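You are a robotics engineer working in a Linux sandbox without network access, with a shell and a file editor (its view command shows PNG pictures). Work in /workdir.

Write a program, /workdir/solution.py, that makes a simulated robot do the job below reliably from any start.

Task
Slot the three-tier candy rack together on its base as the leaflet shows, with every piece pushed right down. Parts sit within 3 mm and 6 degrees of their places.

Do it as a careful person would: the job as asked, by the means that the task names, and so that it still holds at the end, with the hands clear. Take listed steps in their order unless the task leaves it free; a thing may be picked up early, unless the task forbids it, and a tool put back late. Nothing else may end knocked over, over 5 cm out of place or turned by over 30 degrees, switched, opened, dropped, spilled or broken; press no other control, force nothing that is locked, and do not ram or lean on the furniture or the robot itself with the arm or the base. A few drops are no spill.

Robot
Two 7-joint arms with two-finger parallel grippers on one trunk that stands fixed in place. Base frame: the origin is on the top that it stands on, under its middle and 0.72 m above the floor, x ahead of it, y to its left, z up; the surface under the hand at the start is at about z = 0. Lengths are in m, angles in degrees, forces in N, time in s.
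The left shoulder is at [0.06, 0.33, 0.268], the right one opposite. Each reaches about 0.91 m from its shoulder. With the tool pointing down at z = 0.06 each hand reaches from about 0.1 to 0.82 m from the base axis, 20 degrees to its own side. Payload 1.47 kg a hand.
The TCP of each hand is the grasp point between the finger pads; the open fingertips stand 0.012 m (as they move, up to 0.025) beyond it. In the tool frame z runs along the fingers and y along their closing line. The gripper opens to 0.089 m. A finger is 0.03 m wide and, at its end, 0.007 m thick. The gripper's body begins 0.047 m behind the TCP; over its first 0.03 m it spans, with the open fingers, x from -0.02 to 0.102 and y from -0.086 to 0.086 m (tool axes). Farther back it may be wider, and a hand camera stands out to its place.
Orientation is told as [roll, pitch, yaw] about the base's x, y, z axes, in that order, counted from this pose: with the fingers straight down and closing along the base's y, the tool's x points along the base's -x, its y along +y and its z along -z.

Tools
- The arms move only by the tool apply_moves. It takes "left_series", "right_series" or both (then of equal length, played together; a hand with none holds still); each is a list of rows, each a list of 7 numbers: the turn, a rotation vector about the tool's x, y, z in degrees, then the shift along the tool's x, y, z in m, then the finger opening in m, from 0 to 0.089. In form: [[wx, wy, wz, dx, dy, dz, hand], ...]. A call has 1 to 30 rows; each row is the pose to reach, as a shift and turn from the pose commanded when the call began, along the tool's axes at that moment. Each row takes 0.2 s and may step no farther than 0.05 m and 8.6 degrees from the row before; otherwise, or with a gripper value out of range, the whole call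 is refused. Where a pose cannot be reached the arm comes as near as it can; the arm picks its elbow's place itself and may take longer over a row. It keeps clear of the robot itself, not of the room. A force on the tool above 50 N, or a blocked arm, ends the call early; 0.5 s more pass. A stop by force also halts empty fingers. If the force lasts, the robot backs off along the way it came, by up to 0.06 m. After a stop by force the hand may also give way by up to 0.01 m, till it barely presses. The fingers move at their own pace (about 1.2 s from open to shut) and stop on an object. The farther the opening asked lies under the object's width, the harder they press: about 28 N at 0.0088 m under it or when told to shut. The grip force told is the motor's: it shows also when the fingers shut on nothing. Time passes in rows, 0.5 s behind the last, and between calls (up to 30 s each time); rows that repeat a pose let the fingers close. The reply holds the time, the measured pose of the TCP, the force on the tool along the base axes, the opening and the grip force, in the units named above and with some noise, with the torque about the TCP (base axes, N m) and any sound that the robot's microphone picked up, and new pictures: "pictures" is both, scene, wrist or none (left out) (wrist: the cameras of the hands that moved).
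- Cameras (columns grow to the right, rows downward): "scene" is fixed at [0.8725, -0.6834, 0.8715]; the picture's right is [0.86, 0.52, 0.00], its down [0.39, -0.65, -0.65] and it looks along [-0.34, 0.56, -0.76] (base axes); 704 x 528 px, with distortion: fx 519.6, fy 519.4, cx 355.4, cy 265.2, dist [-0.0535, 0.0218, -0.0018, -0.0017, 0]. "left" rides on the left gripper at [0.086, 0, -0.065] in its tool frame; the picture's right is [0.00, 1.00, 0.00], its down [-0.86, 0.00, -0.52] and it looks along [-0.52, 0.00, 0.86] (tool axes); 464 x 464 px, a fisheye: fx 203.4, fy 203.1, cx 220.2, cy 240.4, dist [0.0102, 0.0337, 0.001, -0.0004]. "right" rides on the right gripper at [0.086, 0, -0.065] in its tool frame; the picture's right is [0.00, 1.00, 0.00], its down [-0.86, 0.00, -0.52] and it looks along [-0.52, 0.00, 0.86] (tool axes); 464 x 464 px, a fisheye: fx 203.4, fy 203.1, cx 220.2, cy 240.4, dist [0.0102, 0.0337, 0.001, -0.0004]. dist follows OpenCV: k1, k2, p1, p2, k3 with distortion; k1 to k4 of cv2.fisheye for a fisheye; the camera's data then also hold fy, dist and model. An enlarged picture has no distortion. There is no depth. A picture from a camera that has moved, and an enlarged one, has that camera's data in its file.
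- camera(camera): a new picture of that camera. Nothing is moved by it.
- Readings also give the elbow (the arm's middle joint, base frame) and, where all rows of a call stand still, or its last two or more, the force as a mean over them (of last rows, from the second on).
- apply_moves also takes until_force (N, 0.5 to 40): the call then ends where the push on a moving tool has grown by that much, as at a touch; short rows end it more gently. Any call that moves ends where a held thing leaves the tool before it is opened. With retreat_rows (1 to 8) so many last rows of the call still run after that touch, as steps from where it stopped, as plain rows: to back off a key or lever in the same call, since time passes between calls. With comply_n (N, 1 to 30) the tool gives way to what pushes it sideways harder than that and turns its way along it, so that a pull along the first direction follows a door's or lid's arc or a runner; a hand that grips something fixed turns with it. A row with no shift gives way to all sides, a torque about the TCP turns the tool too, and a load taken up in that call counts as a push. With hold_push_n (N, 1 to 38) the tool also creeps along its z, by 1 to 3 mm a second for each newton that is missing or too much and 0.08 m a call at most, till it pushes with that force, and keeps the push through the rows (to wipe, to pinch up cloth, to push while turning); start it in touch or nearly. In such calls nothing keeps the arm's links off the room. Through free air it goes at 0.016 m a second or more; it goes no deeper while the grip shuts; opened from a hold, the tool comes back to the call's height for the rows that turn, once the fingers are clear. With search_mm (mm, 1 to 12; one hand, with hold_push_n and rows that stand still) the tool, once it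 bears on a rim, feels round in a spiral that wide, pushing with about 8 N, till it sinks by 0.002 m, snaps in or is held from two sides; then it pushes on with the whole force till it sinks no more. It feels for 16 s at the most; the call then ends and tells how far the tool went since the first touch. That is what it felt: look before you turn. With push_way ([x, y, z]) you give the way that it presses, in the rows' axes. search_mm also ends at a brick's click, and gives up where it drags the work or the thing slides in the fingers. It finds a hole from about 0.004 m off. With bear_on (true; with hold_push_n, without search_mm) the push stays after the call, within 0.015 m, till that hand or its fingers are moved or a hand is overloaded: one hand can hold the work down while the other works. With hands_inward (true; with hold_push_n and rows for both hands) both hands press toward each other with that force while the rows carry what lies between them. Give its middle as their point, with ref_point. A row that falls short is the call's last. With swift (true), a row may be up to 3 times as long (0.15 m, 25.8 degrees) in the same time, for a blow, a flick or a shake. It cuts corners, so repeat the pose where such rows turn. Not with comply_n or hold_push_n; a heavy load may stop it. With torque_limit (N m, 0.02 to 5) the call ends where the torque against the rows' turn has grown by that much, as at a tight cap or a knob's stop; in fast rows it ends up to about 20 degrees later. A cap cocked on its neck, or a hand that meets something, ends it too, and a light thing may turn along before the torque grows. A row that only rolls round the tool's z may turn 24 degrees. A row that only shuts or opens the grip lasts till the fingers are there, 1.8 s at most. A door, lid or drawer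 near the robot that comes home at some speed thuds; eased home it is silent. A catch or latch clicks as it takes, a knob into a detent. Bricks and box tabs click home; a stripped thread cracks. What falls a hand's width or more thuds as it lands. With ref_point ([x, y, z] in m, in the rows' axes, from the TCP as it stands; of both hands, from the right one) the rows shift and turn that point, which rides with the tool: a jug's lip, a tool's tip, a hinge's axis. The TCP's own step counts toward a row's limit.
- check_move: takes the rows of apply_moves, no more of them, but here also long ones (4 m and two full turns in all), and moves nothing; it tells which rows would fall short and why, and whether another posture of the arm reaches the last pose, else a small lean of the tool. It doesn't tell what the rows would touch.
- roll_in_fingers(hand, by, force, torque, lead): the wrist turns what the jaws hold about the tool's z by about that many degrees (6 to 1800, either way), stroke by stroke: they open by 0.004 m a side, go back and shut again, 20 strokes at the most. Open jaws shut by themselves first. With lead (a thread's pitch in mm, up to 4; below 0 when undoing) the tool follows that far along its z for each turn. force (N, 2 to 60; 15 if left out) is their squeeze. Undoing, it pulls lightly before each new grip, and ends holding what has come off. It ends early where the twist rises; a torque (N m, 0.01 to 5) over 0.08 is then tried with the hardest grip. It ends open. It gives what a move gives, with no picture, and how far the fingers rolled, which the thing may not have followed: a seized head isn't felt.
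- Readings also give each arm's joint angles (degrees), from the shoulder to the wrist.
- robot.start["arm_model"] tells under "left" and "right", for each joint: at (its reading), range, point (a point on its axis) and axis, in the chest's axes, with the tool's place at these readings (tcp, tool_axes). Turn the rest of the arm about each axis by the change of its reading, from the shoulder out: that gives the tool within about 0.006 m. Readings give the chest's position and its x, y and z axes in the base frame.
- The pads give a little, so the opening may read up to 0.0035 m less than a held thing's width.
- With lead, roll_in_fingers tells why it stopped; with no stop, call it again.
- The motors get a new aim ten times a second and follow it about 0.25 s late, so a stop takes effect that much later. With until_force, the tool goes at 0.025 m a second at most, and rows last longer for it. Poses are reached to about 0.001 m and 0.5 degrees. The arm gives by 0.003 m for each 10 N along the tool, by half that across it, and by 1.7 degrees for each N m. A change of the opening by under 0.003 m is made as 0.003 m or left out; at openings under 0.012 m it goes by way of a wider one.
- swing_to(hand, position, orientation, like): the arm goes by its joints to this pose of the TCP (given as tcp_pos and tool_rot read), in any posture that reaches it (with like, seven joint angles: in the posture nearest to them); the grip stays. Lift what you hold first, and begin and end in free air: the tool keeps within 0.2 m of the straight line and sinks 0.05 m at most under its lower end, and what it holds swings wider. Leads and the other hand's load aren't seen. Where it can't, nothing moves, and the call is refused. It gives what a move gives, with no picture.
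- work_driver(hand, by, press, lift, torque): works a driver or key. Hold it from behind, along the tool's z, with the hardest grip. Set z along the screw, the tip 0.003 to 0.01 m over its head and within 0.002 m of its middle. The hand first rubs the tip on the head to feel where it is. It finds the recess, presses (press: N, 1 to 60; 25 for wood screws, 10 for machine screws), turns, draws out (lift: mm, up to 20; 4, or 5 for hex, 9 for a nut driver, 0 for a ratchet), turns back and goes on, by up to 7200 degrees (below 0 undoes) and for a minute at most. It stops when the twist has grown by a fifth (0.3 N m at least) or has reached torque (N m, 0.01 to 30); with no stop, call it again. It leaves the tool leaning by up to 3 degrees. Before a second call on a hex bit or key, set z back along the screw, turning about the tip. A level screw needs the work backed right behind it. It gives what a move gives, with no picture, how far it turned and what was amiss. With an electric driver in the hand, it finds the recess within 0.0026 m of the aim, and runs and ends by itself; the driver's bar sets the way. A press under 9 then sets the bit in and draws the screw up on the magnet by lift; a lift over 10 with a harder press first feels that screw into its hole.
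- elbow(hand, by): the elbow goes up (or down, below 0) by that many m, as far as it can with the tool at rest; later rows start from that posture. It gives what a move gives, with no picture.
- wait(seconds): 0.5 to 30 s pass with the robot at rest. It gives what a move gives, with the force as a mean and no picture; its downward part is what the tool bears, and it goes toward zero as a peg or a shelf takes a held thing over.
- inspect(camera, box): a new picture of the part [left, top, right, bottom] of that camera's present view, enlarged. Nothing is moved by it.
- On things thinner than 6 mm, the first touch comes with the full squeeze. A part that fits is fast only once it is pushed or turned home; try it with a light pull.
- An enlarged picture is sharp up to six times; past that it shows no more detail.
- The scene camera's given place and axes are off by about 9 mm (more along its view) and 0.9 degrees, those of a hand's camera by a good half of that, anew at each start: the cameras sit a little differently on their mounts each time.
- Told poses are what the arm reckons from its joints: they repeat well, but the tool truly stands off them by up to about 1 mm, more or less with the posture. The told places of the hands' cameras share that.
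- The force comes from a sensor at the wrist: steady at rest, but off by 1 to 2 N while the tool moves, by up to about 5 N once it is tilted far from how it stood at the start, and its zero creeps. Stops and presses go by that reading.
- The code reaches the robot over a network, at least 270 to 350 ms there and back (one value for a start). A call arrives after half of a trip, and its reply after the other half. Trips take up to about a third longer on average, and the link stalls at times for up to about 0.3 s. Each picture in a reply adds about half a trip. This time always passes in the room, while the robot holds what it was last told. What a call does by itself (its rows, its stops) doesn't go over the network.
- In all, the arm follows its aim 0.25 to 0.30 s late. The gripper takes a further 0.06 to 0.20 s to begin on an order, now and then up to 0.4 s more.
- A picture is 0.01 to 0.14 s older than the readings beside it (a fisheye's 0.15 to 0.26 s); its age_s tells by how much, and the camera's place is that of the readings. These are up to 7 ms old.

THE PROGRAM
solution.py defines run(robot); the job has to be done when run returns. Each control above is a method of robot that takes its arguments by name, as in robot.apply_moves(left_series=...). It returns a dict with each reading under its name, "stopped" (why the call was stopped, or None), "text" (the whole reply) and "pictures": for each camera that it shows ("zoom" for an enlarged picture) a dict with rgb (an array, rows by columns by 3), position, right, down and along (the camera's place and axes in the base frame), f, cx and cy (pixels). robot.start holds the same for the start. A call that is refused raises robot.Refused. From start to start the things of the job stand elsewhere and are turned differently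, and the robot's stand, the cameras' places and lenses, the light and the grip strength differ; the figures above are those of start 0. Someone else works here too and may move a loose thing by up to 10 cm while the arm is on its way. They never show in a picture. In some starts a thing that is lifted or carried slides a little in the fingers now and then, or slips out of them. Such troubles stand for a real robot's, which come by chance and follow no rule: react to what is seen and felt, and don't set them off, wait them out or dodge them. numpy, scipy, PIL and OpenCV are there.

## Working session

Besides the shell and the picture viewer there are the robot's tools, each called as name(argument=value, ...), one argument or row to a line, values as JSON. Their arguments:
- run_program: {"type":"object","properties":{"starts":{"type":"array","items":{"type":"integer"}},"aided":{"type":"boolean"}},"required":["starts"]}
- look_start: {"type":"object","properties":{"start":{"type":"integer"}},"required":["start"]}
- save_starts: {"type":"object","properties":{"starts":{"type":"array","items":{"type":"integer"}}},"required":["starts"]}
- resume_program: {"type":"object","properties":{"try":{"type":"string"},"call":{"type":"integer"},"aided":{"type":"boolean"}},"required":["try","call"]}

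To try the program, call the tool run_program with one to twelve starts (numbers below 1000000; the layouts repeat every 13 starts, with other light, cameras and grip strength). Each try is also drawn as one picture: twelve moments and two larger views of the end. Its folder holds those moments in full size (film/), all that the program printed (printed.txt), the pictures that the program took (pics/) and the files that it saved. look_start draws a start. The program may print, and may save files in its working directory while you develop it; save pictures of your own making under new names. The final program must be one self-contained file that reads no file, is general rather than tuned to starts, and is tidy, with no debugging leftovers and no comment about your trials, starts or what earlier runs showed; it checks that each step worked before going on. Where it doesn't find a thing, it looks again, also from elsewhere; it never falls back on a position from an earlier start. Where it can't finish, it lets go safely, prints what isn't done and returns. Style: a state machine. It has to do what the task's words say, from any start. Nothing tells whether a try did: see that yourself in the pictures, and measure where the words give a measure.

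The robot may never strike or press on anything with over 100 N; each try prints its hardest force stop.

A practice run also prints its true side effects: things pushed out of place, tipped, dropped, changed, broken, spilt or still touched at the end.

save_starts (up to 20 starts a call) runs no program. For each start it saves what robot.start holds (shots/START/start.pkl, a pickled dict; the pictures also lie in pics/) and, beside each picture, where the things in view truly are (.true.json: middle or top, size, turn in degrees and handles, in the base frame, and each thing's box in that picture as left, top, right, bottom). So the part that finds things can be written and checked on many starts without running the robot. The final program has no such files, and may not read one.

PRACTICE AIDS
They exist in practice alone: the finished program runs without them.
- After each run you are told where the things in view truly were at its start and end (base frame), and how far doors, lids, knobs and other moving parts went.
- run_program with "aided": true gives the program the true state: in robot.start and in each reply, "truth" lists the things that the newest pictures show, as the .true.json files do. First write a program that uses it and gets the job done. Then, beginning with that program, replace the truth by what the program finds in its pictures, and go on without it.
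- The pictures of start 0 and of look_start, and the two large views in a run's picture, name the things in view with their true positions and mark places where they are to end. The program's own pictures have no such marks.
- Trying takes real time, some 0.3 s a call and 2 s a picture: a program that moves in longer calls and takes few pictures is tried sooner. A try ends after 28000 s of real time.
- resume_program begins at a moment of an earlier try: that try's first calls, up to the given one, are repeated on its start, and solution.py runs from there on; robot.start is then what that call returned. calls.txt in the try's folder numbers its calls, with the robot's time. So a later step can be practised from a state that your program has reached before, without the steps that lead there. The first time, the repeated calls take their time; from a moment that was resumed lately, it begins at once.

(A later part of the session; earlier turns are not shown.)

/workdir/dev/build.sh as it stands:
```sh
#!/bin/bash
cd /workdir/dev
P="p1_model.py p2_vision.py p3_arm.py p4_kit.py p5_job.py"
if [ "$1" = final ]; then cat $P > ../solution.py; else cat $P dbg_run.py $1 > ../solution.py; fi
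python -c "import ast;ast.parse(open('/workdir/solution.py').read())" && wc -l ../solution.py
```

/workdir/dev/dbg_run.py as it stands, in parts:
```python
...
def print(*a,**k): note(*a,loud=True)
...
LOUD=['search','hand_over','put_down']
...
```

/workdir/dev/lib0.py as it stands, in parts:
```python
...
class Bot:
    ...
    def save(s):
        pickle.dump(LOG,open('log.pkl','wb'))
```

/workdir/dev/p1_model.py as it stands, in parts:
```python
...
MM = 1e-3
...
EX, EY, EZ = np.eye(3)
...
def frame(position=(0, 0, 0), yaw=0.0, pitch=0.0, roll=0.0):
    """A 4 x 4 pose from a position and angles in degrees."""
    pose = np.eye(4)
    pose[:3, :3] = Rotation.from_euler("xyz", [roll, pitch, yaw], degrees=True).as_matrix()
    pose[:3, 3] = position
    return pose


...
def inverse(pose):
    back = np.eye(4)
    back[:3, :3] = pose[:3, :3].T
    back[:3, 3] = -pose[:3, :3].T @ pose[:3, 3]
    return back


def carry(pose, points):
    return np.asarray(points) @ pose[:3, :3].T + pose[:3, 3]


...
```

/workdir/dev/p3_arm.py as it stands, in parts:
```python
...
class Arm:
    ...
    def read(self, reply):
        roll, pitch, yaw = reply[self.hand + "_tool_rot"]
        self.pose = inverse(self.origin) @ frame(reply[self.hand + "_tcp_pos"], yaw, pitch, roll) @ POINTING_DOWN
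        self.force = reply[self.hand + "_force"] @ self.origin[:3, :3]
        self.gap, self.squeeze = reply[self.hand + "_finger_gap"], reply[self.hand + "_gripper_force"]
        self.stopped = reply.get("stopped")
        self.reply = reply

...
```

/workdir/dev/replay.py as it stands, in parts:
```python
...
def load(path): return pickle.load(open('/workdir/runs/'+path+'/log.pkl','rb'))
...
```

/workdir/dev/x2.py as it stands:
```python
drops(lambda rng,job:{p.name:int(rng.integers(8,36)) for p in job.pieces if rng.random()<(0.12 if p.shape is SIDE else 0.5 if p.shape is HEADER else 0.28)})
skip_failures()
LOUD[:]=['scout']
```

```bash
cd /workdir/dev; sed -i '/skip_failures/d' x2.py; cat > x3.py <<'E'
LOUD+=['scout','shift']
E
./build.sh x3.py; cat t22.py; (time timeout 560 python t22.py) 2>&1 | tail -30
```

```text
1918 ../solution.py
exec(open('replay.py').read())
T=pickle.load(open('leaf_true.pkl','rb'))
for k in range(15,27):
    run='018_start%d'%k; log,states,ms=load(run)
    st=[s for s in states if s['name']=='scout'][-1]
    job=job_at(log,st['before'],st['n0']-1)
    views=[zoom_at(job,log,n) for n in range(st['n0'],st['n1']) if log[n][0]=='inspect']
    job.look_from=lambda *a:views; job.work_with=lambda a:None; t0=time.time()
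    job.scout(); L=job.leaflet
    print(k,L.lost or as_nudge(inverse(T[run]@OLD2NEW)@L.pose).round(1),'t %.0f'%(time.time()-t0),job.choose().__name__,job.piece.name,end=' ')
    m=Match(views,LEAFLET,L.pose,LOOSE,job.solids()); print('sup %.2f ev %.2f'%(m.support,m.evidence))
    if job.piece is L:
        a=job.plan(); s=L.pose@job.grip.pose; print('    ',a.hand,L.kind.grips.index(job.grip),(job.grip.pose[:3,3]/MM).round(),'at',(s[:3,3]/MM).round(),'z',s[:3,2],'x',s[:3,0],a.chain.solve(s).round(),(L.goal-L.pose)[:3,3])
15 [ 0.1 -0.2 -0.1  0.1 -0.   0.1] t 14 find left side sup 0.81 ev 0.48
16 [ 0.1 -0.3 -0.   0.3 -0.   0.1] t 9 find left side sup 0.90 ev 0.50
17 [ 0.  -0.7 -0.   0.4 -0.   0.1] t 12 find left side sup 0.87 ev 0.40
18 [ 0.  -1.5 -0.2 -0.5  0.  -0.1] t 15 find left side sup 0.87 ev 0.58
19 [ 0.2 -0.3 -0.1  0.3 -0.   0.2] t 15 find left side sup 0.82 ev 0.38
20 [ 0.2 -0.1 -0.1  0.1 -0.   0.1] t 17 find left side sup 0.86 ev 0.59
21 [-0.  -0.2 -0.1  0.1  0.   0. ] t 15 find leaflet sup 0.94 ev 0.65
     left 64 [212.   0.  60.] at [-456.  292.   54.] z [0.96 0.29 0.  ] x [ 0.25 -0.83 -0.5 ] [-76.  33.   0. 140.  77.  92.  67.] [-0.18  0.    0.  ]
22 [-0.5 -1.4 -1.5  0.2 -0.1 -0.2] t 15 find leaflet sup 0.91 ev 0.94
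     left 44 [160.   0. 154.] at [-87. 306. 236.] z [-0.49  0.54 -0.68] x [0.11 0.82 0.56] [ 22.  30.   0.  79. -44.  90.  77.] [-0.2  0.   0. ]
23 [ 0.1 -0.3 -0.2  0.3 -0.   0.1] t 11 find left side sup 0.94 ev 0.57
24 [ 0.1 -0.3 -0.1  0.1  0.   0.1] t 15 find left side sup 0.81 ev 0.35
25 [ 0.2 -0.1 -0.4  0.2 -0.1  0. ] t 10 find left side sup 0.95 ev 0.58
26 [ 0.2 -0.3 -0.3  0.2 -0.   0.1] t 12 find left side sup 0.89 ev 0.50

real	2m46.209s
user	3m12.943s
sys	0m1.988s
```

run_program(
  starts=[34,35,27,28],
  aided=true,
)

```text
start 34: the program ran to its end; ended at 315 s after 118 calls; force stops 0; side effects: none; picture: runs/019_start34/film.png
truly, at the start (base frame, m): stepped rack side middle [0.214, -0.15, 0.083], turned 45.0 degrees; stepped rack side middle [0.177, -0.113, 0.083], turned 45.0 degrees; slotted rack shelf middle [0.779, 0.134, 0.029], turned 45.0 degrees; slotted rack shelf middle [0.657, 0.252, 0.029], turned 45.0 degrees; slotted rack shelf middle [0.718, 0.194, 0.029], turned 45.0 degrees; rack lip middle [0.361, -0.297, 0.052], turned 45.0 degrees; rack lip middle [0.324, -0.26, 0.052], turned 45.0 degrees; rack lip middle [0.287, -0.223, 0.052], turned 45.0 degrees; rack header middle [0.25, -0.187, 0.07], turned 45.0 degrees; lane divider middle [0.536, 0.246, 0.033], turned 135.0 degrees; lane divider middle [0.569, 0.279, 0.033], turned 135.0 degrees; lane divider middle [0.6, 0.309, 0.033], turned 136.0 degrees; candy rack base middle [0.481, 0.007, 0.022], turned 45.0 degrees; rack jig board middle [0.481, 0.007, 0.023], turned 45.0 degrees; candy rack leaflet middle [0.575, 0.482, 0.093], turned 152.0 degrees
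truly, at the end (base frame, m): stepped rack side middle [0.411, -0.064, 0.084], turned 135.0 degrees; stepped rack side middle [0.552, 0.078, 0.084], turned 135.0 degrees; slotted rack shelf middle [0.779, 0.134, 0.029], turned 45.0 degrees; slotted rack shelf middle [0.525, -0.037, 0.084], turned 45.0 degrees; slotted rack shelf middle [0.718, 0.194, 0.029], turned 45.0 degrees; rack lip middle [0.361, -0.297, 0.052], turned 45.0 degrees; rack lip middle [0.324, -0.26, 0.052], turned 45.0 degrees; rack lip middle [0.287, -0.223, 0.052], turned 45.0 degrees; rack header middle [0.25, -0.187, 0.07], turned 45.0 degrees; lane divider middle [0.536, 0.246, 0.033], turned 135.0 degrees; lane divider middle [0.569, 0.279, 0.033], turned 135.0 degrees; lane divider middle [0.601, 0.311, 0.033], turned 135.0 degrees; lane divider middle [0.634, 0.344, 0.033], turned 135.0 degrees; lane divider middle [0.666, 0.376, 0.033], turned 135.0 degrees; candy rack base middle [0.481, 0.007, 0.022], turned 45.0 degrees; rack jig board middle [0.481, 0.007, 0.023], turned 45.0 degrees
21 scout  79.8 leaflet [-270.1  402.9   82.6] [-120.   -0. -163.] cpu 15.9
   MOVED 34 find leaflet lane divider to [-130.5  346.6    4. ] 180 0 by 49
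   MOVED 34 find leaflet lane divider to [-130.5  391.9    4. ] 180 0 by 45
40 shift leaflet 128.8  cpu 0.0
   MOVED 44 scout leaflet candy rack leaflet to [-436.7  388.3   47. ] 199 99 by 168
44 scout leaflet 150.4 leaflet [-436.5  385.8   65.3] [-127.   -0. -161.] cpu 14.7
Traceback (most recent call last):
  File "solution.py", line 1881, in run
    try: job.run()
         ~~~~~~~^^
  File "solution.py", line 1184, in run
    state = state()
  File "solution.py", line 1861, in g
    g_=job.grip; msg='%s %s %s %s'%(a.hand[0],p.pose[:3,3]/MM,angles(p.pose),'LOST' if p.lost else 'loose'*p.loose)+err(p.shape,p.pose)
                                                                                                   ~~~~~~~^~~~~~~~
TypeError: can't multiply sequence by non-int of type 'numpy.bool'

start 35: the program ran to its end; ended at 269 s after 102 calls; force stops 0; side effects: none; picture: runs/019_start35/film.png
truly, at the start (base frame, m): stepped rack side middle [0.214, -0.15, 0.083], turned 45.0 degrees; stepped rack side middle [0.177, -0.113, 0.083], turned 45.0 degrees; slotted rack shelf middle [0.779, 0.132, 0.029], turned 45.0 degrees; slotted rack shelf middle [0.659, 0.253, 0.029], turned 45.0 degrees; slotted rack shelf middle [0.719, 0.193, 0.029], turned 45.0 degrees; rack lip middle [0.361, -0.297, 0.052], turned 45.0 degrees; rack lip middle [0.324, -0.261, 0.052], turned 45.0 degrees; rack lip middle [0.287, -0.224, 0.052], turned 45.0 degrees; rack header middle [0.251, -0.187, 0.07], turned 45.0 degrees; lane divider middle [0.537, 0.245, 0.033], turned 135.0 degrees; lane divider middle [0.57, 0.278, 0.033], turned 135.0 degrees; lane divider middle [0.603, 0.31, 0.033], turned 135.0 degrees; lane divider middle [0.636, 0.342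, 0.033], turned 135.0 degrees; lane divider middle [0.665, 0.37, 0.036], turned 137.0 degrees; candy rack base middle [0.481, 0.006, 0.022], turned 45.0 degrees; rack jig board middle [0.482, 0.006, 0.023], turned 45.0 degrees
truly, at the end (base frame, m): stepped rack side middle [0.411, -0.064, 0.084], turned 135.0 degrees; stepped rack side middle [0.552, 0.077, 0.084], turned 135.0 degrees; slotted rack shelf middle [0.779, 0.132, 0.029], turned 45.0 degrees; slotted rack shelf middle [0.632, 0.233, 0.029], turned 52.0 degrees; slotted rack shelf middle [0.719, 0.193, 0.029], turned 45.0 degrees; rack lip middle [0.361, -0.297, 0.052], turned 45.0 degrees; rack lip middle [0.324, -0.261, 0.052], turned 45.0 degrees; rack lip middle [0.287, -0.224, 0.052], turned 45.0 degrees; rack header middle [0.251, -0.187, 0.07], turned 45.0 degrees; lane divider middle [0.537, 0.245, 0.033], turned 135.0 degrees; lane divider middle [0.57, 0.278, 0.033], turned 135.0 degrees; lane divider middle [0.603, 0.31, 0.033], turned 135.0 degrees; lane divider middle [0.636, 0.342, 0.033], turned 135.0 degrees; lane divider middle [0.663, 0.37, 0.035], turned 135.0 degrees; candy rack base middle [0.481, 0.006, 0.022], turned 45.0 degrees; rack jig board middle [0.482, 0.006, 0.023], turned 45.0 degrees
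20 scout  76.2 leaflet [-145.6  519.8  220.5] [-34.  34. -98.] cpu 16.7
40 shift leaflet 123.5  cpu 0.0
   MOVED 44 scout leaflet slotted rack shelf to [-53.5 266.7   0. ] 97 0 by 34
   MOVED 44 scout leaflet candy rack leaflet to [-351.1  492.3  203. ] -96 37 by 230
44 scout leaflet 141.0 leaflet [-373.8  493.8  204.6] [-30.  37. -96.] cpu 15.6
Traceback (most recent call last):
  File "solution.py", line 1881, in run
    try: job.run()
         ~~~~~~~^^
  File "solution.py", line 1184, in run
    state = state()
  File "solution.py", line 1861, in g
    g_=job.grip; msg='%s %s %s %s'%(a.hand[0],p.pose[:3,3]/MM,angles(p.pose),'LOST' if p.lost else 'loose'*p.loose)+err(p.shape,p.pose)
                                                                                                   ~~~~~~~^~~~~~~~
TypeError: can't multiply sequence by non-int of type 'numpy.bool'

start 27: the program ran to its end; ended at 244 s after 93 calls; force stops 0; side effects: none; picture: runs/019_start27/film.png
truly, at the start (base frame, m): stepped rack side middle [0.214, -0.15, 0.083], turned 45.0 degrees; stepped rack side middle [0.177, -0.113, 0.083], turned 45.0 degrees; slotted rack shelf middle [0.779, 0.134, 0.029], turned 45.0 degrees; slotted rack shelf middle [0.658, 0.254, 0.029], turned 45.0 degrees; slotted rack shelf middle [0.718, 0.194, 0.029], turned 45.0 degrees; rack lip middle [0.361, -0.297, 0.052], turned 45.0 degrees; rack lip middle [0.324, -0.26, 0.052], turned 45.0 degrees; rack lip middle [0.287, -0.223, 0.052], turned 45.0 degrees; rack header middle [0.25, -0.187, 0.07], turned 45.0 degrees; lane divider middle [0.536, 0.246, 0.033], turned 135.0 degrees; lane divider middle [0.569, 0.279, 0.033], turned 135.0 degrees; lane divider middle [0.601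, 0.311, 0.033], turned 135.0 degrees; lane divider middle [0.634, 0.344, 0.033], turned 135.0 degrees; lane divider middle [0.666, 0.376, 0.033], turned 135.0 degrees; candy rack leaflet middle [0.534, 0.482, 0.133], turned 48.0 degrees; candy rack base middle [0.481, 0.007, 0.022], turned 45.0 degrees
truly, at the end (base frame, m): stepped rack side middle [0.41, -0.064, 0.084], turned 135.0 degrees; stepped rack side middle [0.552, 0.078, 0.084], turned 135.0 degrees; slotted rack shelf middle [0.779, 0.134, 0.029], turned 45.0 degrees; slotted rack shelf middle [0.525, -0.037, 0.084], turned 45.0 degrees; slotted rack shelf middle [0.718, 0.194, 0.029], turned 45.0 degrees; rack lip middle [0.361, -0.297, 0.052], turned 45.0 degrees; rack lip middle [0.324, -0.26, 0.052], turned 45.0 degrees; rack lip middle [0.287, -0.223, 0.052], turned 45.0 degrees; rack header middle [0.25, -0.187, 0.07], turned 45.0 degrees; lane divider middle [0.536, 0.246, 0.033], turned 135.0 degrees; lane divider middle [0.569, 0.279, 0.033], turned 135.0 degrees; lane divider middle [0.601, 0.311, 0.033], turned 135.0 degrees; lane divider middle [0.634, 0.344, 0.033], turned 135.0 degrees; lane divider middle [0.666, 0.376, 0.033], turned 135.0 degrees; candy rack base middle [0.481, 0.007, 0.022], turned 45.0 degrees; rack jig board middle [0.481, 0.007, 0.023], turned 45.0 degrees
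21 scout  74.7 leaflet [-278.9  375.4  105.4] [-29.  -0.  93.] cpu 15.7
Traceback (most recent call last):
  File "solution.py", line 1881, in run
    try: job.run()
         ~~~~~~~^^
  File "solution.py", line 1184, in run
    state = state()
  File "solution.py", line 1861, in g
    g_=job.grip; msg='%s %s %s %s'%(a.hand[0],p.pose[:3,3]/MM,angles(p.pose),'LOST' if p.lost else 'loose'*p.loose)+err(p.shape,p.pose)
                                                                                                   ~~~~~~~^~~~~~~~
TypeError: can't multiply sequence by non-int of type 'numpy.bool'

start 28: the program ran to its end; ended at 239 s after 94 calls; force stops 0; side effects: none; picture: runs/019_start28/film.png
truly, at the start (base frame, m): stepped rack side middle [0.214, -0.15, 0.083], turned 45.0 degrees; stepped rack side middle [0.177, -0.113, 0.083], turned 45.0 degrees; slotted rack shelf middle [0.779, 0.134, 0.029], turned 45.0 degrees; slotted rack shelf middle [0.658, 0.254, 0.029], turned 45.0 degrees; slotted rack shelf middle [0.718, 0.194, 0.029], turned 45.0 degrees; rack lip middle [0.361, -0.297, 0.052], turned 45.0 degrees; rack lip middle [0.324, -0.26, 0.052], turned 45.0 degrees; rack lip middle [0.287, -0.223, 0.052], turned 45.0 degrees; rack header middle [0.25, -0.187, 0.07], turned 45.0 degrees; lane divider middle [0.536, 0.246, 0.033], turned 135.0 degrees; lane divider middle [0.569, 0.279, 0.033], turned 135.0 degrees; lane divider middle [0.601, 0.311, 0.033], turned 135.0 degrees; lane divider middle [0.634, 0.344, 0.033], turned 135.0 degrees; lane divider middle [0.666, 0.376, 0.033], turned 135.0 degrees; candy rack leaflet middle [0.495, 0.484, 0.133], turned 46.0 degrees; candy rack base middle [0.481, 0.007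, 0.022], turned 45.0 degrees
truly, at the end (base frame, m): stepped rack side middle [0.411, -0.064, 0.084], turned 135.0 degrees; stepped rack side middle [0.552, 0.078, 0.084], turned 135.0 degrees; slotted rack shelf middle [0.779, 0.134, 0.029], turned 45.0 degrees; slotted rack shelf middle [0.525, -0.037, 0.084], turned 45.0 degrees; slotted rack shelf middle [0.718, 0.194, 0.029], turned 45.0 degrees; rack lip middle [0.361, -0.297, 0.052], turned 45.0 degrees; rack lip middle [0.324, -0.26, 0.052], turned 45.0 degrees; rack lip middle [0.287, -0.223, 0.052], turned 45.0 degrees; rack header middle [0.25, -0.187, 0.07], turned 45.0 degrees; lane divider middle [0.536, 0.246, 0.033], turned 135.0 degrees; lane divider middle [0.569, 0.279, 0.033], turned 135.0 degrees; lane divider middle [0.601, 0.311, 0.033], turned 135.0 degrees; lane divider middle [0.634, 0.344, 0.033], turned 135.0 degrees; lane divider middle [0.666, 0.376, 0.033], turned 135.0 degrees; candy rack base middle [0.481, 0.007, 0.022], turned 45.0 degrees; rack jig board middle [0.481, 0.007, 0.023], turned 45.0 degrees
22 scout  76.3 leaflet [-308.   346.6  103. ] [-29.  -0.  91.] cpu 18.1
Traceback (most recent call last):
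  File "solution.py", line 1881, in run
    try: job.run()
         ~~~~~~~^^
  File "solution.py", line 1184, in run
    state = state()
  File "solution.py", line 1861, in g
    g_=job.grip; msg='%s %s %s %s'%(a.hand[0],p.pose[:3,3]/MM,angles(p.pose),'LOST' if p.lost else 'loose'*p.loose)+err(p.shape,p.pose)
                                                                                                   ~~~~~~~^~~~~~~~
TypeError: can't multiply sequence by non-int of type 'numpy.bool'
```

```bash
cd /workdir/dev; sed -i "s/'loose'\*p.loose/'loose'*bool(p.loose)/" dbg_run.py; grep -v "match" ../runs/019_start35/notes.txt | tail -22; echo; grep -v match ../runs/019_start34/notes.txt | sed -n 5,22p; cat t28.py; cat replay.py; cat dbg.py
```

```text
77 find right side 208.9 r [ -78.  -299.9   -1. ] [  0.   0. -90.]  true-est [-0.2  0.2  0. ] tilt 0 grip 8 w9 direct cpu 0.3
80 approach right side 211.3 r [ -77.8 -300.5   -1.2] [  0.   0. -90.]  true-est [-0.5  0.8  0.2] tilt 0 grip 8 w9 direct cpu 0.1
81 grasp right side 217.2 at [ -78.3 -200.6   -1.5   -0.2    0.3  -90. ] F [-0.1  0.4  0.1] true-est [-0.2  1.   0.5] tilt 1 cpu 0.0
83 lift right side 221.4 at [ -77.6 -201.4  148.8   -0.3    0.2  -90.1] F [ 0.1  0.1 -1.4] true-est [-0.2  0.9  0.2] tilt 0 cpu 0.0
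      measure 86 slip [-0.9  1.2 -1.   0.2  0.1 -0.1] drift [-0.2  0.2  0.2 -0.1  0.1  0. ] q 0.72
85 transport right side 225.6 at [  1.    0.8 149.6  -0.2   0.   -0.1] F [-0.1  0.1 -1.4] true-est [-0.7 -0.5 -0.6] tilt 0 cpu 2.1
      measure 89 slip [-0.2  1.3 -0.7  0.1 -0.1  0. ] drift [-0.4 -0.2  0.4 -0.1  0.2  0. ] q 0.72
87 align right side 232.6 at [-0.2 -0.6 23.2 -0.1 -0.  -0.2] F [ 0.   0.1 -1.1] true-est [-0.2  0.2 -0.2] tilt 0 cpu 2.1
90 insert right side 239.9 at [ 0.1  0.8  0.5 -0.1 -0.  -0.2] F [0.1 0.1 0.7] true-est [ 0.2 -0.5 -0.5] tilt 0 cpu 0.0
92 release right side 243.4  true-est [0.3 0.4 0. ] tilt 0 cpu 0.5
95 choose right side 243.4  cpu 0.0
Traceback (most recent call last):
  File "solution.py", line 1881, in run
    try: job.run()
         ~~~~~~~^^
  File "solution.py", line 1184, in run
    state = state()
  File "solution.py", line 1861, in g
    g_=job.grip; msg='%s %s %s %s'%(a.hand[0],p.pose[:3,3]/MM,angles(p.pose),'LOST' if p.lost else 'loose'*p.loose)+err(p.shape,p.pose)
                                                                                                   ~~~~~~~^~~~~~~~
TypeError: can't multiply sequence by non-int of type 'numpy.bool'


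21 scout  79.8 leaflet [-270.1  402.9   82.6] [-120.   -0. -163.] cpu 15.9
33 choose  79.8  cpu 0.0
   MOVED 34 find leaflet lane divider to [-130.5  346.6    4. ] 180 0 by 49
   MOVED 34 find leaflet lane divider to [-130.5  391.9    4. ] 180 0 by 45
33 find leaflet 103.2 l [-270.2  403.2   82.3] [-120.   -0. -163.] loose true-est [ 0.5 -1.   1.9] tilt 92 grip 64 w3 direct cpu 0.6
36 approach leaflet 106.5 l [-270.4  403.6   81.7] [-121.   -0. -163.] loose true-est [ 0.8 -1.5  2.5] tilt 92 grip 64 w3 direct cpu 0.3
38 grasp leaflet 113.0 at [-166.6  -27.7   43.7   -1.2    0.     0.4] F [-0.5 -0.2  3.5] true-est [1.  0.3 0.2] tilt 92 cpu 0.0
40 shift leaflet 128.8  cpu 0.0
   MOVED 44 scout leaflet candy rack leaflet to [-436.7  388.3   47. ] 199 99 by 168
44 scout leaflet 150.4 leaflet [-436.5  385.8   65.3] [-127.   -0. -161.] cpu 14.7
58 choose leaflet 150.4  cpu 0.0
58 find left side 173.2 r [-129.6 -300.5   -1.3] [  0.   0. -90.]  true-est [-1.   0.8  0.3] tilt 0 grip 8 w9 direct cpu 0.4
61 approach left side 175.6 r [-129.4 -300.1   -1.5] [  0.   0. -90.]  true-est [-1.1  0.5  0.5] tilt 0 grip 8 w9 direct cpu 0.1
62 grasp left side 181.3 at [-129.7 -400.1   -1.5   -0.     0.   -90.2] F [-0.1 -0.3  0.2] true-est [-0.8  0.5  0.5] tilt 0 cpu 0.0
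64 lift left side 185.6 at [-129.9 -401.5  148.5   -0.1   -0.1  -90.2] F [-0.1  0.1 -1.3] true-est [-0.7  0.3  0.5] tilt 0 cpu 0.0
      measure 67 slip [-0.6 -0.2 -0.1 -0.1  0.1  0.2] drift [-0.2  0.7 -0.1  0.1  0.1 -0. ] q 0.76
66 transport left side 190.1 at [  0.1   0.8 163.8   0.2   0.2  -0.2] F [-0.2 -0.5 -1.4] true-est [-0.7 -0.1 -0.8] tilt 0 cpu 1.7
      measure 70 slip [-0.4 -0.1  0.4 -0.1  0.1  0.1] drift [-0.4  0.6 -0.3  0.1  0.1  0. ] q 0.77
exec(open('replay.py').read())
def show(run,ns):
    log,states,ms=load(run)
    for n in ns:
        name,tag,kw,r=log[n]; h=kw.get('hand') or ('left' if 'left_series' in kw else 'right')
        st=state_at(states,n); o=st['cal'][h][1]
        rows=kw.get(h+'_series')
        print(n,name,tag,h,'rows',len(rows) if rows else '', np.round(rows[-1],3) if rows else '',{k:v for k,v in kw.items() if 'series' not in k and k not in('pictures','hand','position','orientation','like')})
        if h+'_tcp_pos' in r: print('     ->',(carry(inverse(o),r[h+'_tcp_pos'])/MM).round(1),r[h+'_tool_rot'],'F',r[h+'_force'],'q',np.round(r[h+'_joint angles']),r['stopped'],'|',' '.join(l for l in r['text'].split('\n') if ':' not in l[:22])[:160])
if __name__=='__main__': show('018_start'+sys.argv[1],range(int(sys.argv[2]),int(sys.argv[3])))
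# offline helpers: rebuild views from a debug log
for f in 'p1_model p2_vision p3_arm p4_kit p5_job dbg'.split(): exec(compile(open('/workdir/dev/%s.py'%f).read(),'/workdir/dev/%s.py'%f,'exec'))
class FakeRobot:
    class Refused(Exception): pass
    def __init__(s,start): s.start=start; s.next=None
    def inspect(s,**k): return s.next
OLD2NEW=frame(roll=60.3-90)@frame((0,0.0015,0.1525))
def load(path): return pickle.load(open('/workdir/runs/'+path+'/log.pkl','rb'))
def job_at(log,snap,n):
    job=Job(FakeRobot(log[0][3]))
    for a in job.arms:
        a.rebase(snap['cal'][a.hand][1]); a.mount=snap['cal'][a.hand][0]
        a.read([l[3] for l in log[:n+1] if a.hand+'_tcp_pos' in l[3]][-1]); a.aim=a.pose
        if a.hand==snap['hand']: job.arm=a
    for p,a,b,c in zip(job.pieces,snap['poses'],snap['goals'],snap['done']): p.pose,p.goal,p.done=a,b,c
    p=job.piece=(job.pieces+[job.leaflet])[snap['piece']] if snap['piece'] is not None else None
    job.drift,job.scene.pose=snap['drift'],snap['scene']
    if 'holds' in snap:
        for q,a,b in zip(job.pieces,snap['loose'],snap['lost']): q.loose,q.lost=a,b
        job.way,job.direct=snap['way'],snap['direct']
        if 'leaf' in snap: job.leaflet.pose,job.leaflet.lost,job.leaflet.goal,job.leaflet_home=snap['leaf']
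        elif snap['leaflet'] is not None and abs(snap['leaflet'][1,3])<0.7: job.leaflet.pose,job.leaflet.lost=snap['leaflet']@OLD2NEW,False
        mk=lambda g: None if g is None else Grip(*g)
        job.grip=mk(snap['grip'])
        for a in job.arms: a.grip,a.slip=mk(snap['holds'][a.hand][0]),snap['holds'][a.hand][1].copy(); a.shape=p.shape if p else None
    elif p is not None and snap['grip'] is not None:
        job.grip=job.arm.grip=Grip(snap['grip'],[-EZ],6,8,0,True,False); job.arm.slip=snap['slip'].copy(); job.arm.shape=p.shape
    return job
def state_at(states,n): return [s for s in states if s['n0']<=n<s['n1']][-1]
def wrist_at(job,log,n):
    h=[h for h in log[n][3]['pictures'] if h in('left','right')][0]; a=[a for a in job.arms if a.hand==h][0]; a.read(log[n][3]); return a.view(log[n][3]['pictures'][h])
def zoom_at(job,log,n):
    job.robot.next=log[n][3]
    cam=log[n][2]['camera']
    if cam=='scene':
        for a in job.arms: a.read([l[3] for l in log[:n+1] if a.hand+'_tcp_pos' in l[3]][-1])
        return job.overlook(BASE.points)[0]
    k=max(i for i in range(n) if cam in (log[i][3].get('pictures') or {})); w=wrist_at(job,log,k); job.arm=[a for a in job.arms if a.hand==cam][0]
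    return job.close_up(w,w.pose[:3,3]+0.3*w.pose[:3,2],0.1)
def remeasure(log,m):
    job=job_at(log,m,m['n']); w=wrist_at(job,log,m['n']); job.robot.next=log[m['n']+1][3]; job.quality=job.measure(w); return job
def shots(run):
    out={}
    for k,d in pickle.load(open('/workdir/runs/%s/shots.pkl'%run,'rb')).items():
        v=View.__new__(View); v.__dict__=d; v.novel=np.ones((*v.image.shape[:2],1),np.float32); v.hiders=[]; out[k]=v
    return out
import pickle, glob, sys, time
from PIL import Image, ImageDraw
np.set_printoptions(precision=2,suppress=True,linewidth=170)
def mont(ims,cols,out='/tmp/m.png'):
    ims=[i if isinstance(i,Image.Image) else Image.fromarray(i) for i in ims]
    w=max(i.width for i in ims); h=max(i.height for i in ims)
    W=Image.new('RGB',(w*cols,h*((len(ims)+cols-1)//cols)))
    for j,i in enumerate(ims): W.paste(i,(w*(j%cols),h*(j//cols)))
    W.save(out)
def draw(ss,x,k=2,crop=None,text=''):
    v=ss[0].view
    im=Image.fromarray(cv2.resize(v.data['rgb'],None,fx=k,fy=k,interpolation=cv2.INTER_CUBIC)); d=ImageDraw.Draw(im)
    for s in ss:
        if s.view is not v: continue
        s.choose(x); s.search(1.5)
        if not len(s.points): continue
        ok=(s.weight>0.15*s.share)&(np.abs(s.misses(x))<0.8)
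        for p,o in zip((s.pixels+.5)*k-.5,ok): d.rectangle([p[0]-.4,p[1]-.4,p[0]+.6,p[1]+.6],fill=(0,255,255) if o else (255,0,0))
    if crop: im=im.crop([c*k for c in crop])
    ImageDraw.Draw(im).text((3,3),text,fill='yellow')
    return im
def toolpose(r,h):
    a=r[h+'_tool_rot']; return tool(r[h+'_tcp_pos'],0)*1 if 0 else frame(r[h+'_tcp_pos'],a[2],a[1],a[0])@POINTING_DOWN
def load8(path='../runs/008_start0/log.pkl'):
    L=pickle.load(open(path,'rb')); out=[]; st={}
    for t,r in L:
        st.update({k:v for k,v in r.items() if k!='pictures'})
        if r.get('pictures'):
            h,p=list(r['pictures'].items())[0]; v=View(p); v.tag=t; v.hand=h; v.tool=toolpose(st,h); v.gap=st[h+'_finger_gap']; v.hiders=[(v.tool,gripper_boxes(v.gap))]; v.truth=st.get('truth'); out.append(v)
    return out
MOUNT=np.eye(4); _a=np.radians(31.2)
MOUNT[:3,:3]=np.array([[0,1,0],[-np.cos(_a),0,-np.sin(_a)],[-np.sin(_a),0,np.cos(_a)]]).T; MOUNT[:3,3]=(0.086,0,-0.065)
def P(u,v,z,yaw): return frame((u*MM,v*MM,z*MM),yaw)
def load8c():
    V=load8(); cal=pickle.load(open('cal8.pkl','rb')); J0=frame((0.535,-0.055,0.029))
    for v in V:
        x,off=cal[v.hand]; v.told[:3,3]-=off; v.pose=v.told@nudge(x[:6]); v.J=J0@nudge(x[6:]); v.tool=v.told@inverse(MOUNT); v.hiders=[(v.tool,gripper_boxes(v.gap))]
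    return V
def wire(im,view,pose,boxes,k=1,col='red'):
    d=ImageDraw.Draw(im)
    for b in boxes:
        for ax in range(3):
            for i in (0,1):
                for j in (0,1):
                    o=[a for a in range(3) if a!=ax]; p=np.zeros((12,3)); p[:,ax]=np.linspace(b[0,ax],b[1,ax],12); p[:,o[0]]=b[i,o[0]]; p[:,o[1]]=b[j,o[1]]
                    q=carry(inverse(view.pose)@pose,p)
                    if (q[:,2]>0.005).all(): d.line([tuple(x) for x in (view.project(q)+.5)*k-.5],fill=col)
    return im
def big(view,k=1): return Image.fromarray(cv2.resize(view.data['rgb'],None,fx=k,fy=k,interpolation=cv2.INTER_CUBIC))
def ortho(v,z,xr,yr,s=2.0,st=20):
    X,Y=np.meshgrid(np.arange(*xr,1/s),np.arange(*yr,1/s)); P=np.dstack([X,Y,0*X+z])*MM
    im=Image.fromarray(cv2.remap(v.data['rgb'],v.project(carry(inverse(v.pose),P)).astype(np.float32),None,cv2.INTER_CUBIC)); d=ImageDraw.Draw(im)
    for t in range(-1000,1000,st):
        x=(t-xr[0])*s; y=(t-yr[0])*s
        d.text((x+2,2),str(t),fill='blue'); d.text((2,y),str(t),fill='blue')
        for t2 in range(-1000,1000,st): y2=(t2-yr[0])*s; d.rectangle([x-1,y2-1,x,y2],fill='blue')
    return im
```

View /workdir/runs/019_start35/film.png

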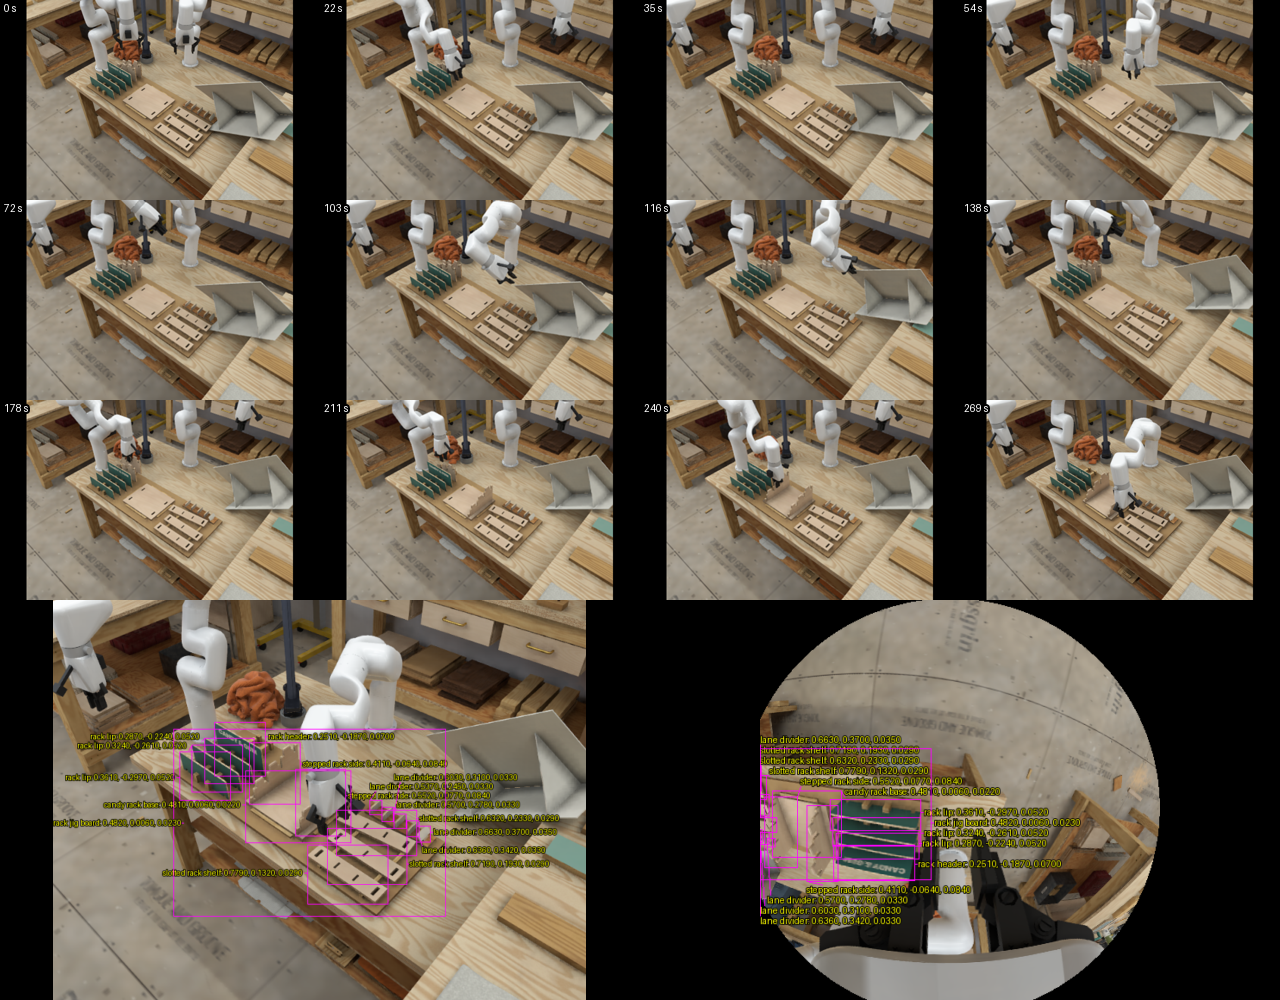

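```bash
cd /workdir/dev; sed -i "s/show('018_start'+sys.argv\[1\]/show(sys.argv[1]/" t28.py; python t28.py 019_start35 33 46; python t28.py 019_start34 36 46; grep -v match ../runs/019_start35/notes.txt | sed -n 5,16p; ls ../runs/019_start35/film
```

```text
33 swing_to find leaflet left rows   {}
     -> [-56.5 201.  399. ] [-34.2, 34.4, -142.9] F [1.5, 0.4, -0.1] q [ 37.  36.  -5.  45. -43. 119.  65.] None | 
34 apply_moves find leaflet left rows 4 [ 0.    0.    0.   -0.01  0.06  0.04  0.02] {}
     -> [-21.8 220.7 338.6] [-34.3, 34.3, -143.0] F [1.2, 0.3, 0.1] q [ 35.  44.  -5.  41. -41. 115.  67.] None | left joints allow a turn about the tool's z of: [240.0, -110.0]
35 inspect find leaflet right rows   {'camera': 'left', 'box': [105, 0, 407, 301]}
36 apply_moves approach leaflet left rows 6 [ 0.01 -0.02  0.01  0.01  0.01  0.08  0.02] {}
     -> [-52.9 268.5 283.3] [-34.2, 34.3, -143.0] F [1.0, 0.4, 0.4] q [ 27.  34.  -0.  65. -42. 100.  74.] None | left joints allow a turn about the tool's z of: [250.0, -100.0]
37 inspect approach leaflet right rows   {'camera': 'left', 'box': [103, 0, 405, 301]}
38 apply_moves grasp leaflet left rows 13 [ 0.01 -0.01  0.01 -0.    0.    0.07  0.02] {'until_force': 7}
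     -> [-87.4 306.3 235.9] [-34.2, 34.3, -143.0] F [1.3, 0.4, 0.3] q [ 23.  30.  -1.  80. -43.  90.  77.] None | left joints allow a turn about the tool's z of: [260.0, -100.0]
39 apply_moves grasp leaflet left rows 1 [0. 0. 0. 0. 0. 0. 0.] {}
     -> [-87.3 306.  235.8] [-34.3, 34.3, -143.1] F [1.2, 0.5, 0.3] q [ 23.  30.  -1.  80. -43.  90.  77.] None | left joints allow a turn about the tool's z of: [260.0, -100.0]
40 apply_moves shift leaflet left rows 30 [-0.01  0.09 -0.01  0.01 -0.11  0.03  0.  ] {'until_force': 15}
     -> [-196.   306.3  271. ] [-34.3, 34.3, -142.8] F [1.3, 0.2, -1.8] q [ 20.   9.  -4. 104. -45.  84.  76.] None | left joints allow a turn about the tool's z of: [250.0, -100.0]
41 apply_moves shift leaflet left rows 18 [-0.01  0.08 -0.01 -0.01 -0.08  0.04  0.  ] {'until_force': 15}
     -> [-285.4  305.9  271.1] [-34.2, 34.3, -142.8] F [1.2, -0.4, -1.7] q [ 16.  -6.  -6. 121. -48.  79.  74.] None | left joints allow a turn about the tool's z of: [250.0, -100.0]
42 apply_moves shift leaflet left rows 14 [ 0.    0.    0.   -0.03  0.03  0.04  0.  ] {'until_force': 4}
     -> [-284.3  304.4  264.9] [-34.3, 35.3, -142.8] F [0.3, -1.6, -0.7] q [ 16.  -6.  -6. 122. -49.  78.  76.] stopped in row 4 (left hand): the force on the tool changed by as much as was asked; the commanded pose now lies on the row's line, as far along as the tool got | left joints allow a turn about the tool's z of: [250.0, -100.0] stopped in row 4 (left hand): the force on the tool changed by as much as was asked; the command
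43 apply_moves shift leaflet left rows 1 [0.   0.   0.   0.   0.   0.   0.02] {}
     -> [-285.   305.7  264.7] [-34.2, 34.4, -142.9] F [1.5, 0.4, 0.5] q [ 16.  -6.  -6. 122. -48.  78.  75.] None | left joints allow a turn about the tool's z of: [250.0, -100.0]
44 apply_moves scout leaflet left rows 3 [ 0.    0.    0.    0.   -0.   -0.07  0.02] {}
     -> [-250.1  267.8  312.6] [-34.2, 34.4, -142.9] F [0.9, 0.5, 0.2] q [ 20.  -5.  -2. 114. -45.  88.  74.] None | left joints allow a turn about the tool's z of: [250.0, -100.0]
45 apply_moves scout leaflet left rows 4 [ 0.    0.    0.    0.09 -0.07 -0.11  0.02] {}
     -> [-250.4  268.2  473.9] [-34.1, 34.3, -142.9] F [1.2, 0.2, 0.2] q [ 19.  -2.   0.  86. -47. 107.  58.] None | left joints allow a turn about the tool's z of: [230.0, -110.0]
36 apply_moves approach leaflet left rows 6 [ 0.16  0.04  0.08 -0.    0.    0.08  0.02] {}
     -> [-524.5  271.4   52.5] [-89.7, -30.2, 61.8] F [-0.9, -0.1, 0.7] q [-83.  34.  -4. 136.  66.  96.  68.] None | left joints allow a turn about the tool's z of: [250.0, -110.0]
37 inspect approach leaflet right rows   {'camera': 'left', 'box': [112, 84, 384, 357]}
38 apply_moves grasp leaflet left rows 12 [-0.24 -0.02  0.3  -0.    0.    0.07  0.02] {'until_force': 7}
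     -> [-457.9  292.1   51.9] [-89.7, -30.1, 61.8] F [-0.5, 0.6, 0.7] q [-77.  33.   1. 140.  76.  91.  68.] None | left joints allow a turn about the tool's z of: [240.0, -110.0]
39 apply_moves grasp leaflet left rows 1 [0. 0. 0. 0. 0. 0. 0.] {}
     -> [-457.7  292.6   52.9] [-90.1, -31.3, 61.9] F [-0.5, 0.2, 3.5] q [-77.  33.   2. 140.  76.  91.  66.] None | left joints allow a turn about the tool's z of: [240.0, -110.0]
40 apply_moves shift leaflet left rows 30 [ 0.05 -0.01 -0.24 -0.05 -0.01 -0.1   0.  ] {'until_force': 15}
     -> [-566.7  291.9   89. ] [-89.7, -30.4, 62.0] F [-0.6, 0.4, -2.1] q [-86.  31.  -5. 130.  64. 100.  75.] None | left joints allow a turn about the tool's z of: [320.0, -100.0]
41 apply_moves shift leaflet left rows 13 [ 0.03 -0.01 -0.14 -0.02  0.01 -0.06  0.  ] {'until_force': 15}
     -> [-631.8  291.5   88.4] [-89.7, -30.4, 62.0] F [-0.4, 0.2, -2.1] q [-90.  37.  -8. 120.  60. 106.  78.] None | left joints allow a turn about the tool's z of: [260.0, -100.0]
42 apply_moves shift leaflet left rows 9 [0.   0.   0.   0.02 0.03 0.   0.  ] {'until_force': 4}
     -> [-631.4  292.    55.4] [-90.5, -30.7, 62.6] F [-0.3, 1.0, -0.1] q [-91.  42.  -6. 117.  60. 105.  75.] stopped in row 9 (left hand): the force on the tool changed by as much as was asked; the commanded pose now lies on the row's line, as far along as the tool got | left joints allow a turn about the tool's z of: [320.0, -100.0] stopped in row 9 (left hand): the force on the tool changed by as much as was asked; the command
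43 apply_moves shift leaflet left rows 1 [0.   0.   0.   0.   0.   0.   0.02] {}
     -> [-631.5  292.    55.1] [-89.7, -30.2, 61.9] F [-0.7, 0.7, -0.6] q [-90.  42.  -6. 117.  60. 104.  75.] None | left joints allow a turn about the tool's z of: [320.0, -100.0]
44 apply_moves scout leaflet left rows 3 [ 0.    0.    0.    0.    0.   -0.07  0.02] {}
     -> [-698.6  270.9   55.2] [-89.7, -30.2, 61.9] F [-0.3, 0.3, 0.8] q [-96.  47.  -9. 107.  55. 111.  77.] None | left joints allow a turn about the tool's z of: [320.0, -100.0]
45 apply_moves scout leaflet left rows 7 [ 0.    0.    0.   -0.14 -0.23 -0.    0.02] {}
     -> [-698.4  271.7  326.5] [-89.8, -30.2, 61.9] F [-0.5, 0.3, 0.5] q [-94.  14. -14. 110.  62. 127. 104.] None | left joints allow a turn about the tool's z of: [280.0, -70.0]
20 scout  76.2 leaflet [-145.6  519.8  220.5] [-34.  34. -98.] cpu 16.7
32 choose  76.2  cpu 0.0
32 find leaflet 99.1 l [-145.6  519.8  220.4] [-34.  34. -98.] loose true-est [ 2.8  0.4 -1. ] tilt 34 grip 44 w3 direct cpu 1.3
36 approach leaflet 102.5 l [-145.6  519.8  220.3] [-34.  34. -98.] loose true-est [ 2.8  0.4 -0.9] tilt 34 grip 44 w3 direct cpu 0.4
38 grasp leaflet 109.0 at [-22.  171.   97.8   0.   -0.   -0.1] F [0.5 1.2 0.3] true-est [ 2.7  0.4 -0.9] tilt 34 cpu 0.0
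40 shift leaflet 123.5  cpu 0.0
   MOVED 44 scout leaflet slotted rack shelf to [-53.5 266.7   0. ] 97 0 by 34
   MOVED 44 scout leaflet candy rack leaflet to [-351.1  492.3  203. ] -96 37 by 230
44 scout leaflet 141.0 leaflet [-373.8  493.8  204.6] [-30.  37. -96.] cpu 15.6
58 choose leaflet 141.0  cpu 0.0
58 find left side 166.0 r [-129.7 -300.1   -1.3] [  0.   0. -90.]  true-est [-0.9  0.4  0.3] tilt 0 grip 8 w9 direct cpu 0.4
62 approach left side 168.5 r [-129.8 -300.2   -1.4] [  0.   0. -90.]  true-est [-0.7  0.6  0.4] tilt 0 grip 8 w9 direct cpu 0.1
00_0s.png
01_22s.png
02_35s.png
03_54s.png
04_72s.png
05_103s.png
06_116s.png
07_138s.png
08_178s.png
09_211s.png
10_240s.png
11_269s.png
```

```bash
cd /workdir/dev; python -c "
from PIL import Image
d='../runs/019_start35/film/'
ims=[Image.open(d+n) for n in ('04_72s.png','05_103s.png','06_116s.png','07_138s.png')]
print(ims[0].size)
w,h=ims[0].size
W=Image.new('RGB',(1400,1100))
for i,im in enumerate(ims): W.paste(im.crop((int(w*.5),int(h*.2),w,int(h*.72))).resize((700,550),Image.BICUBIC),(700*(i%2),550*(i//2)))
W.save('/tmp/m.png')"
```

```text
(640, 400)
```

View /tmp/m.png

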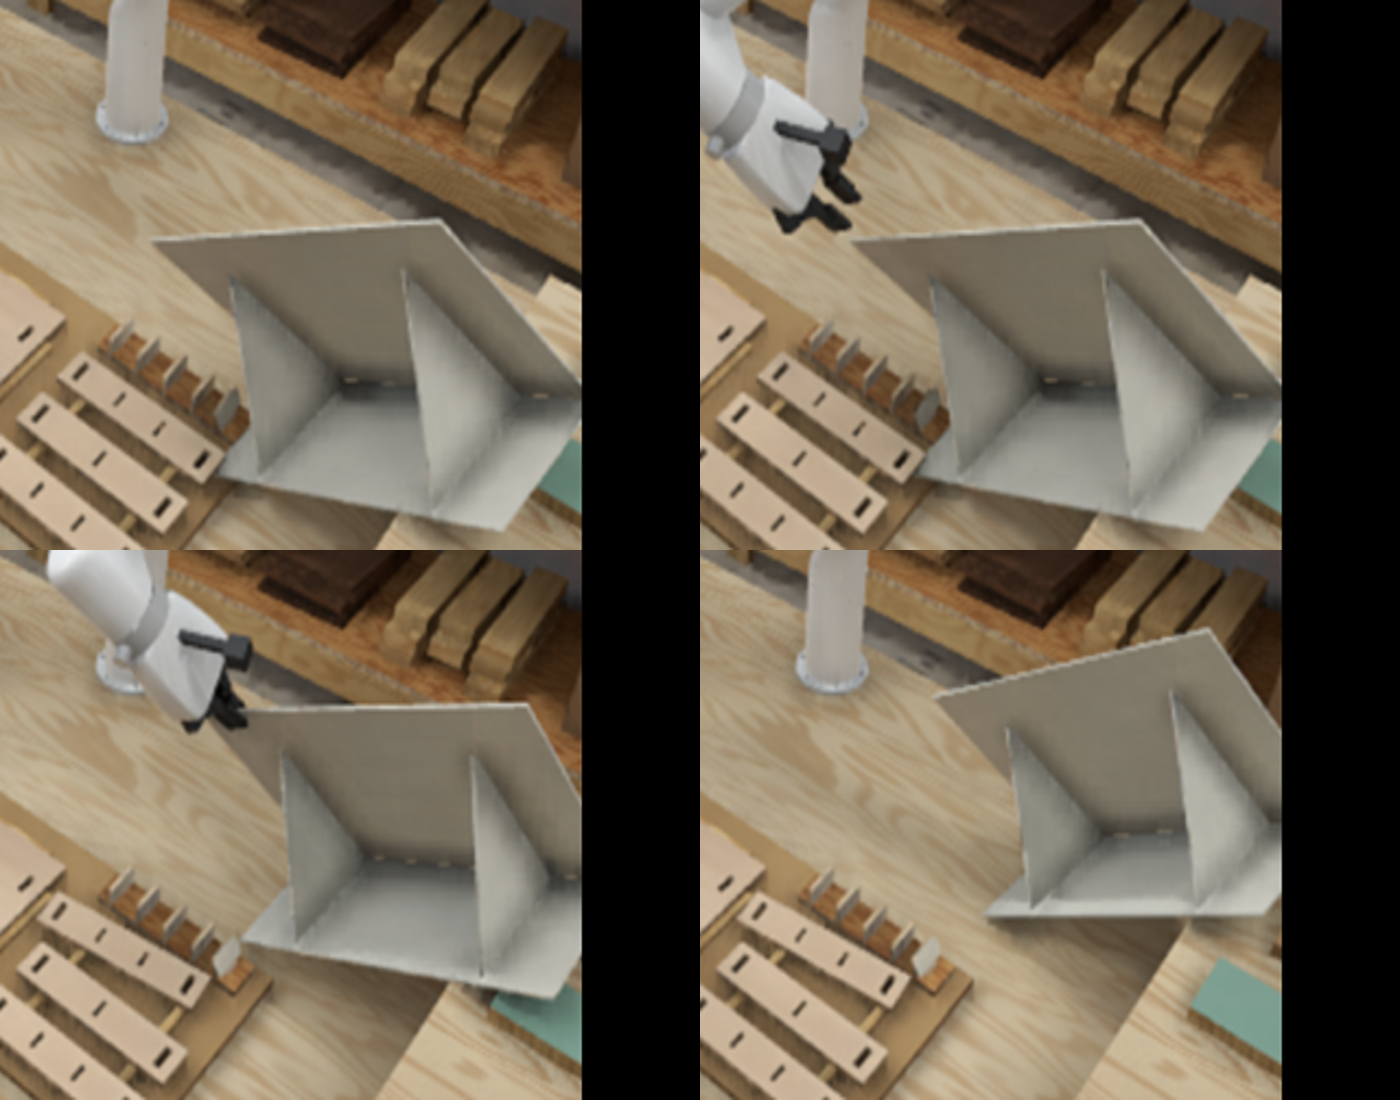

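```bash
cd /workdir/dev; cat > t34.py <<'E'
exec(open('replay.py').read())
for run in sys.argv[1:]:
    log,states,ms=load(run)
    for st in states:
        if st['name']=='scout':
            P=st['leaf'][0]; print(run,st['n0'])
            fold=-152.5*EZ*MM; foot=frame(fold,roll=29.7)
            for nm,pts in (('top',[(-210,0,152.5),(210,0,152.5)]),('fold',[(-210,0,-152.5),(210,0,-152.5)])): print(' ',nm,(carry(P,np.array(pts)*MM)/MM).round().tolist())
            print('  foot',(carry(P@foot,np.array([(-210,193,0),(210,193,0)])*MM)/MM).round().tolist())
    T=frame((0.4812,0.0066,0.029),-45)
    for t in log[0][3]['truth']:
        if 'divider' in t['name'] or 'shelf' in t['name']: print(t['name'],(carry(inverse(T),t['centre'])/MM).round(1),t['yaw']+45,t['tilt'])
E
python t34.py 019_start35 019_start34
```

```text
019_start35 20
  top [[-47.0, 610.0, 443.0], [-94.0, 266.0, 207.0]]
  fold [[-198.0, 774.0, 234.0], [-244.0, 430.0, -2.0]]
  foot [[-6.0, 756.0, 222.0], [-52.0, 412.0, -14.0]]
019_start35 44
  top [[-288.0, 575.0, 436.0], [-325.0, 240.0, 185.0]]
  fold [[-423.0, 748.0, 224.0], [-460.0, 413.0, -26.0]]
  foot [[-231.0, 728.0, 223.0], [-268.0, 393.0, -28.0]]
slotted rack shelf [121.9 299.2   0. ] 90.0 0
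slotted rack shelf [-48.5 300.    0. ] 90.0 0
slotted rack shelf [ 36.3 300.    0. ] 90.0 0
lane divider [-129.1  208.     4. ] 180.0 0
lane divider [-129.1  254.7    4. ] 180.0 0
lane divider [-128.4  300.7    4. ] 180.0 0
lane divider [-127.7  346.6    4. ] 180.0 0
lane divider [-127.   386.9    7. ] 182.0 23
019_start34 21
  top [[-31.0, 338.0, 5.0], [-433.0, 215.0, 7.0]]
  fold [[-108.0, 591.0, 158.0], [-509.0, 468.0, 160.0]]
  foot [[-109.0, 592.0, -35.0], [-510.0, 469.0, -33.0]]
019_start34 44
  top [[-198.0, 340.0, -27.0], [-595.0, 202.0, -26.0]]
  fold [[-278.0, 570.0, 156.0], [-675.0, 432.0, 157.0]]
  foot [[-286.0, 593.0, -35.0], [-683.0, 455.0, -34.0]]
slotted rack shelf [120.5 300.7   0. ] 90.0 0
slotted rack shelf [-49.2 297.8   0. ] 90.0 0
slotted rack shelf [ 34.9 300.    0. ] 90.0 0
lane divider [-130.5  208.     4. ] 180.0 0
lane divider [-130.5  254.7    4. ] 180.0 0
lane divider [-129.8  297.8    4. ] 181.0 11
```

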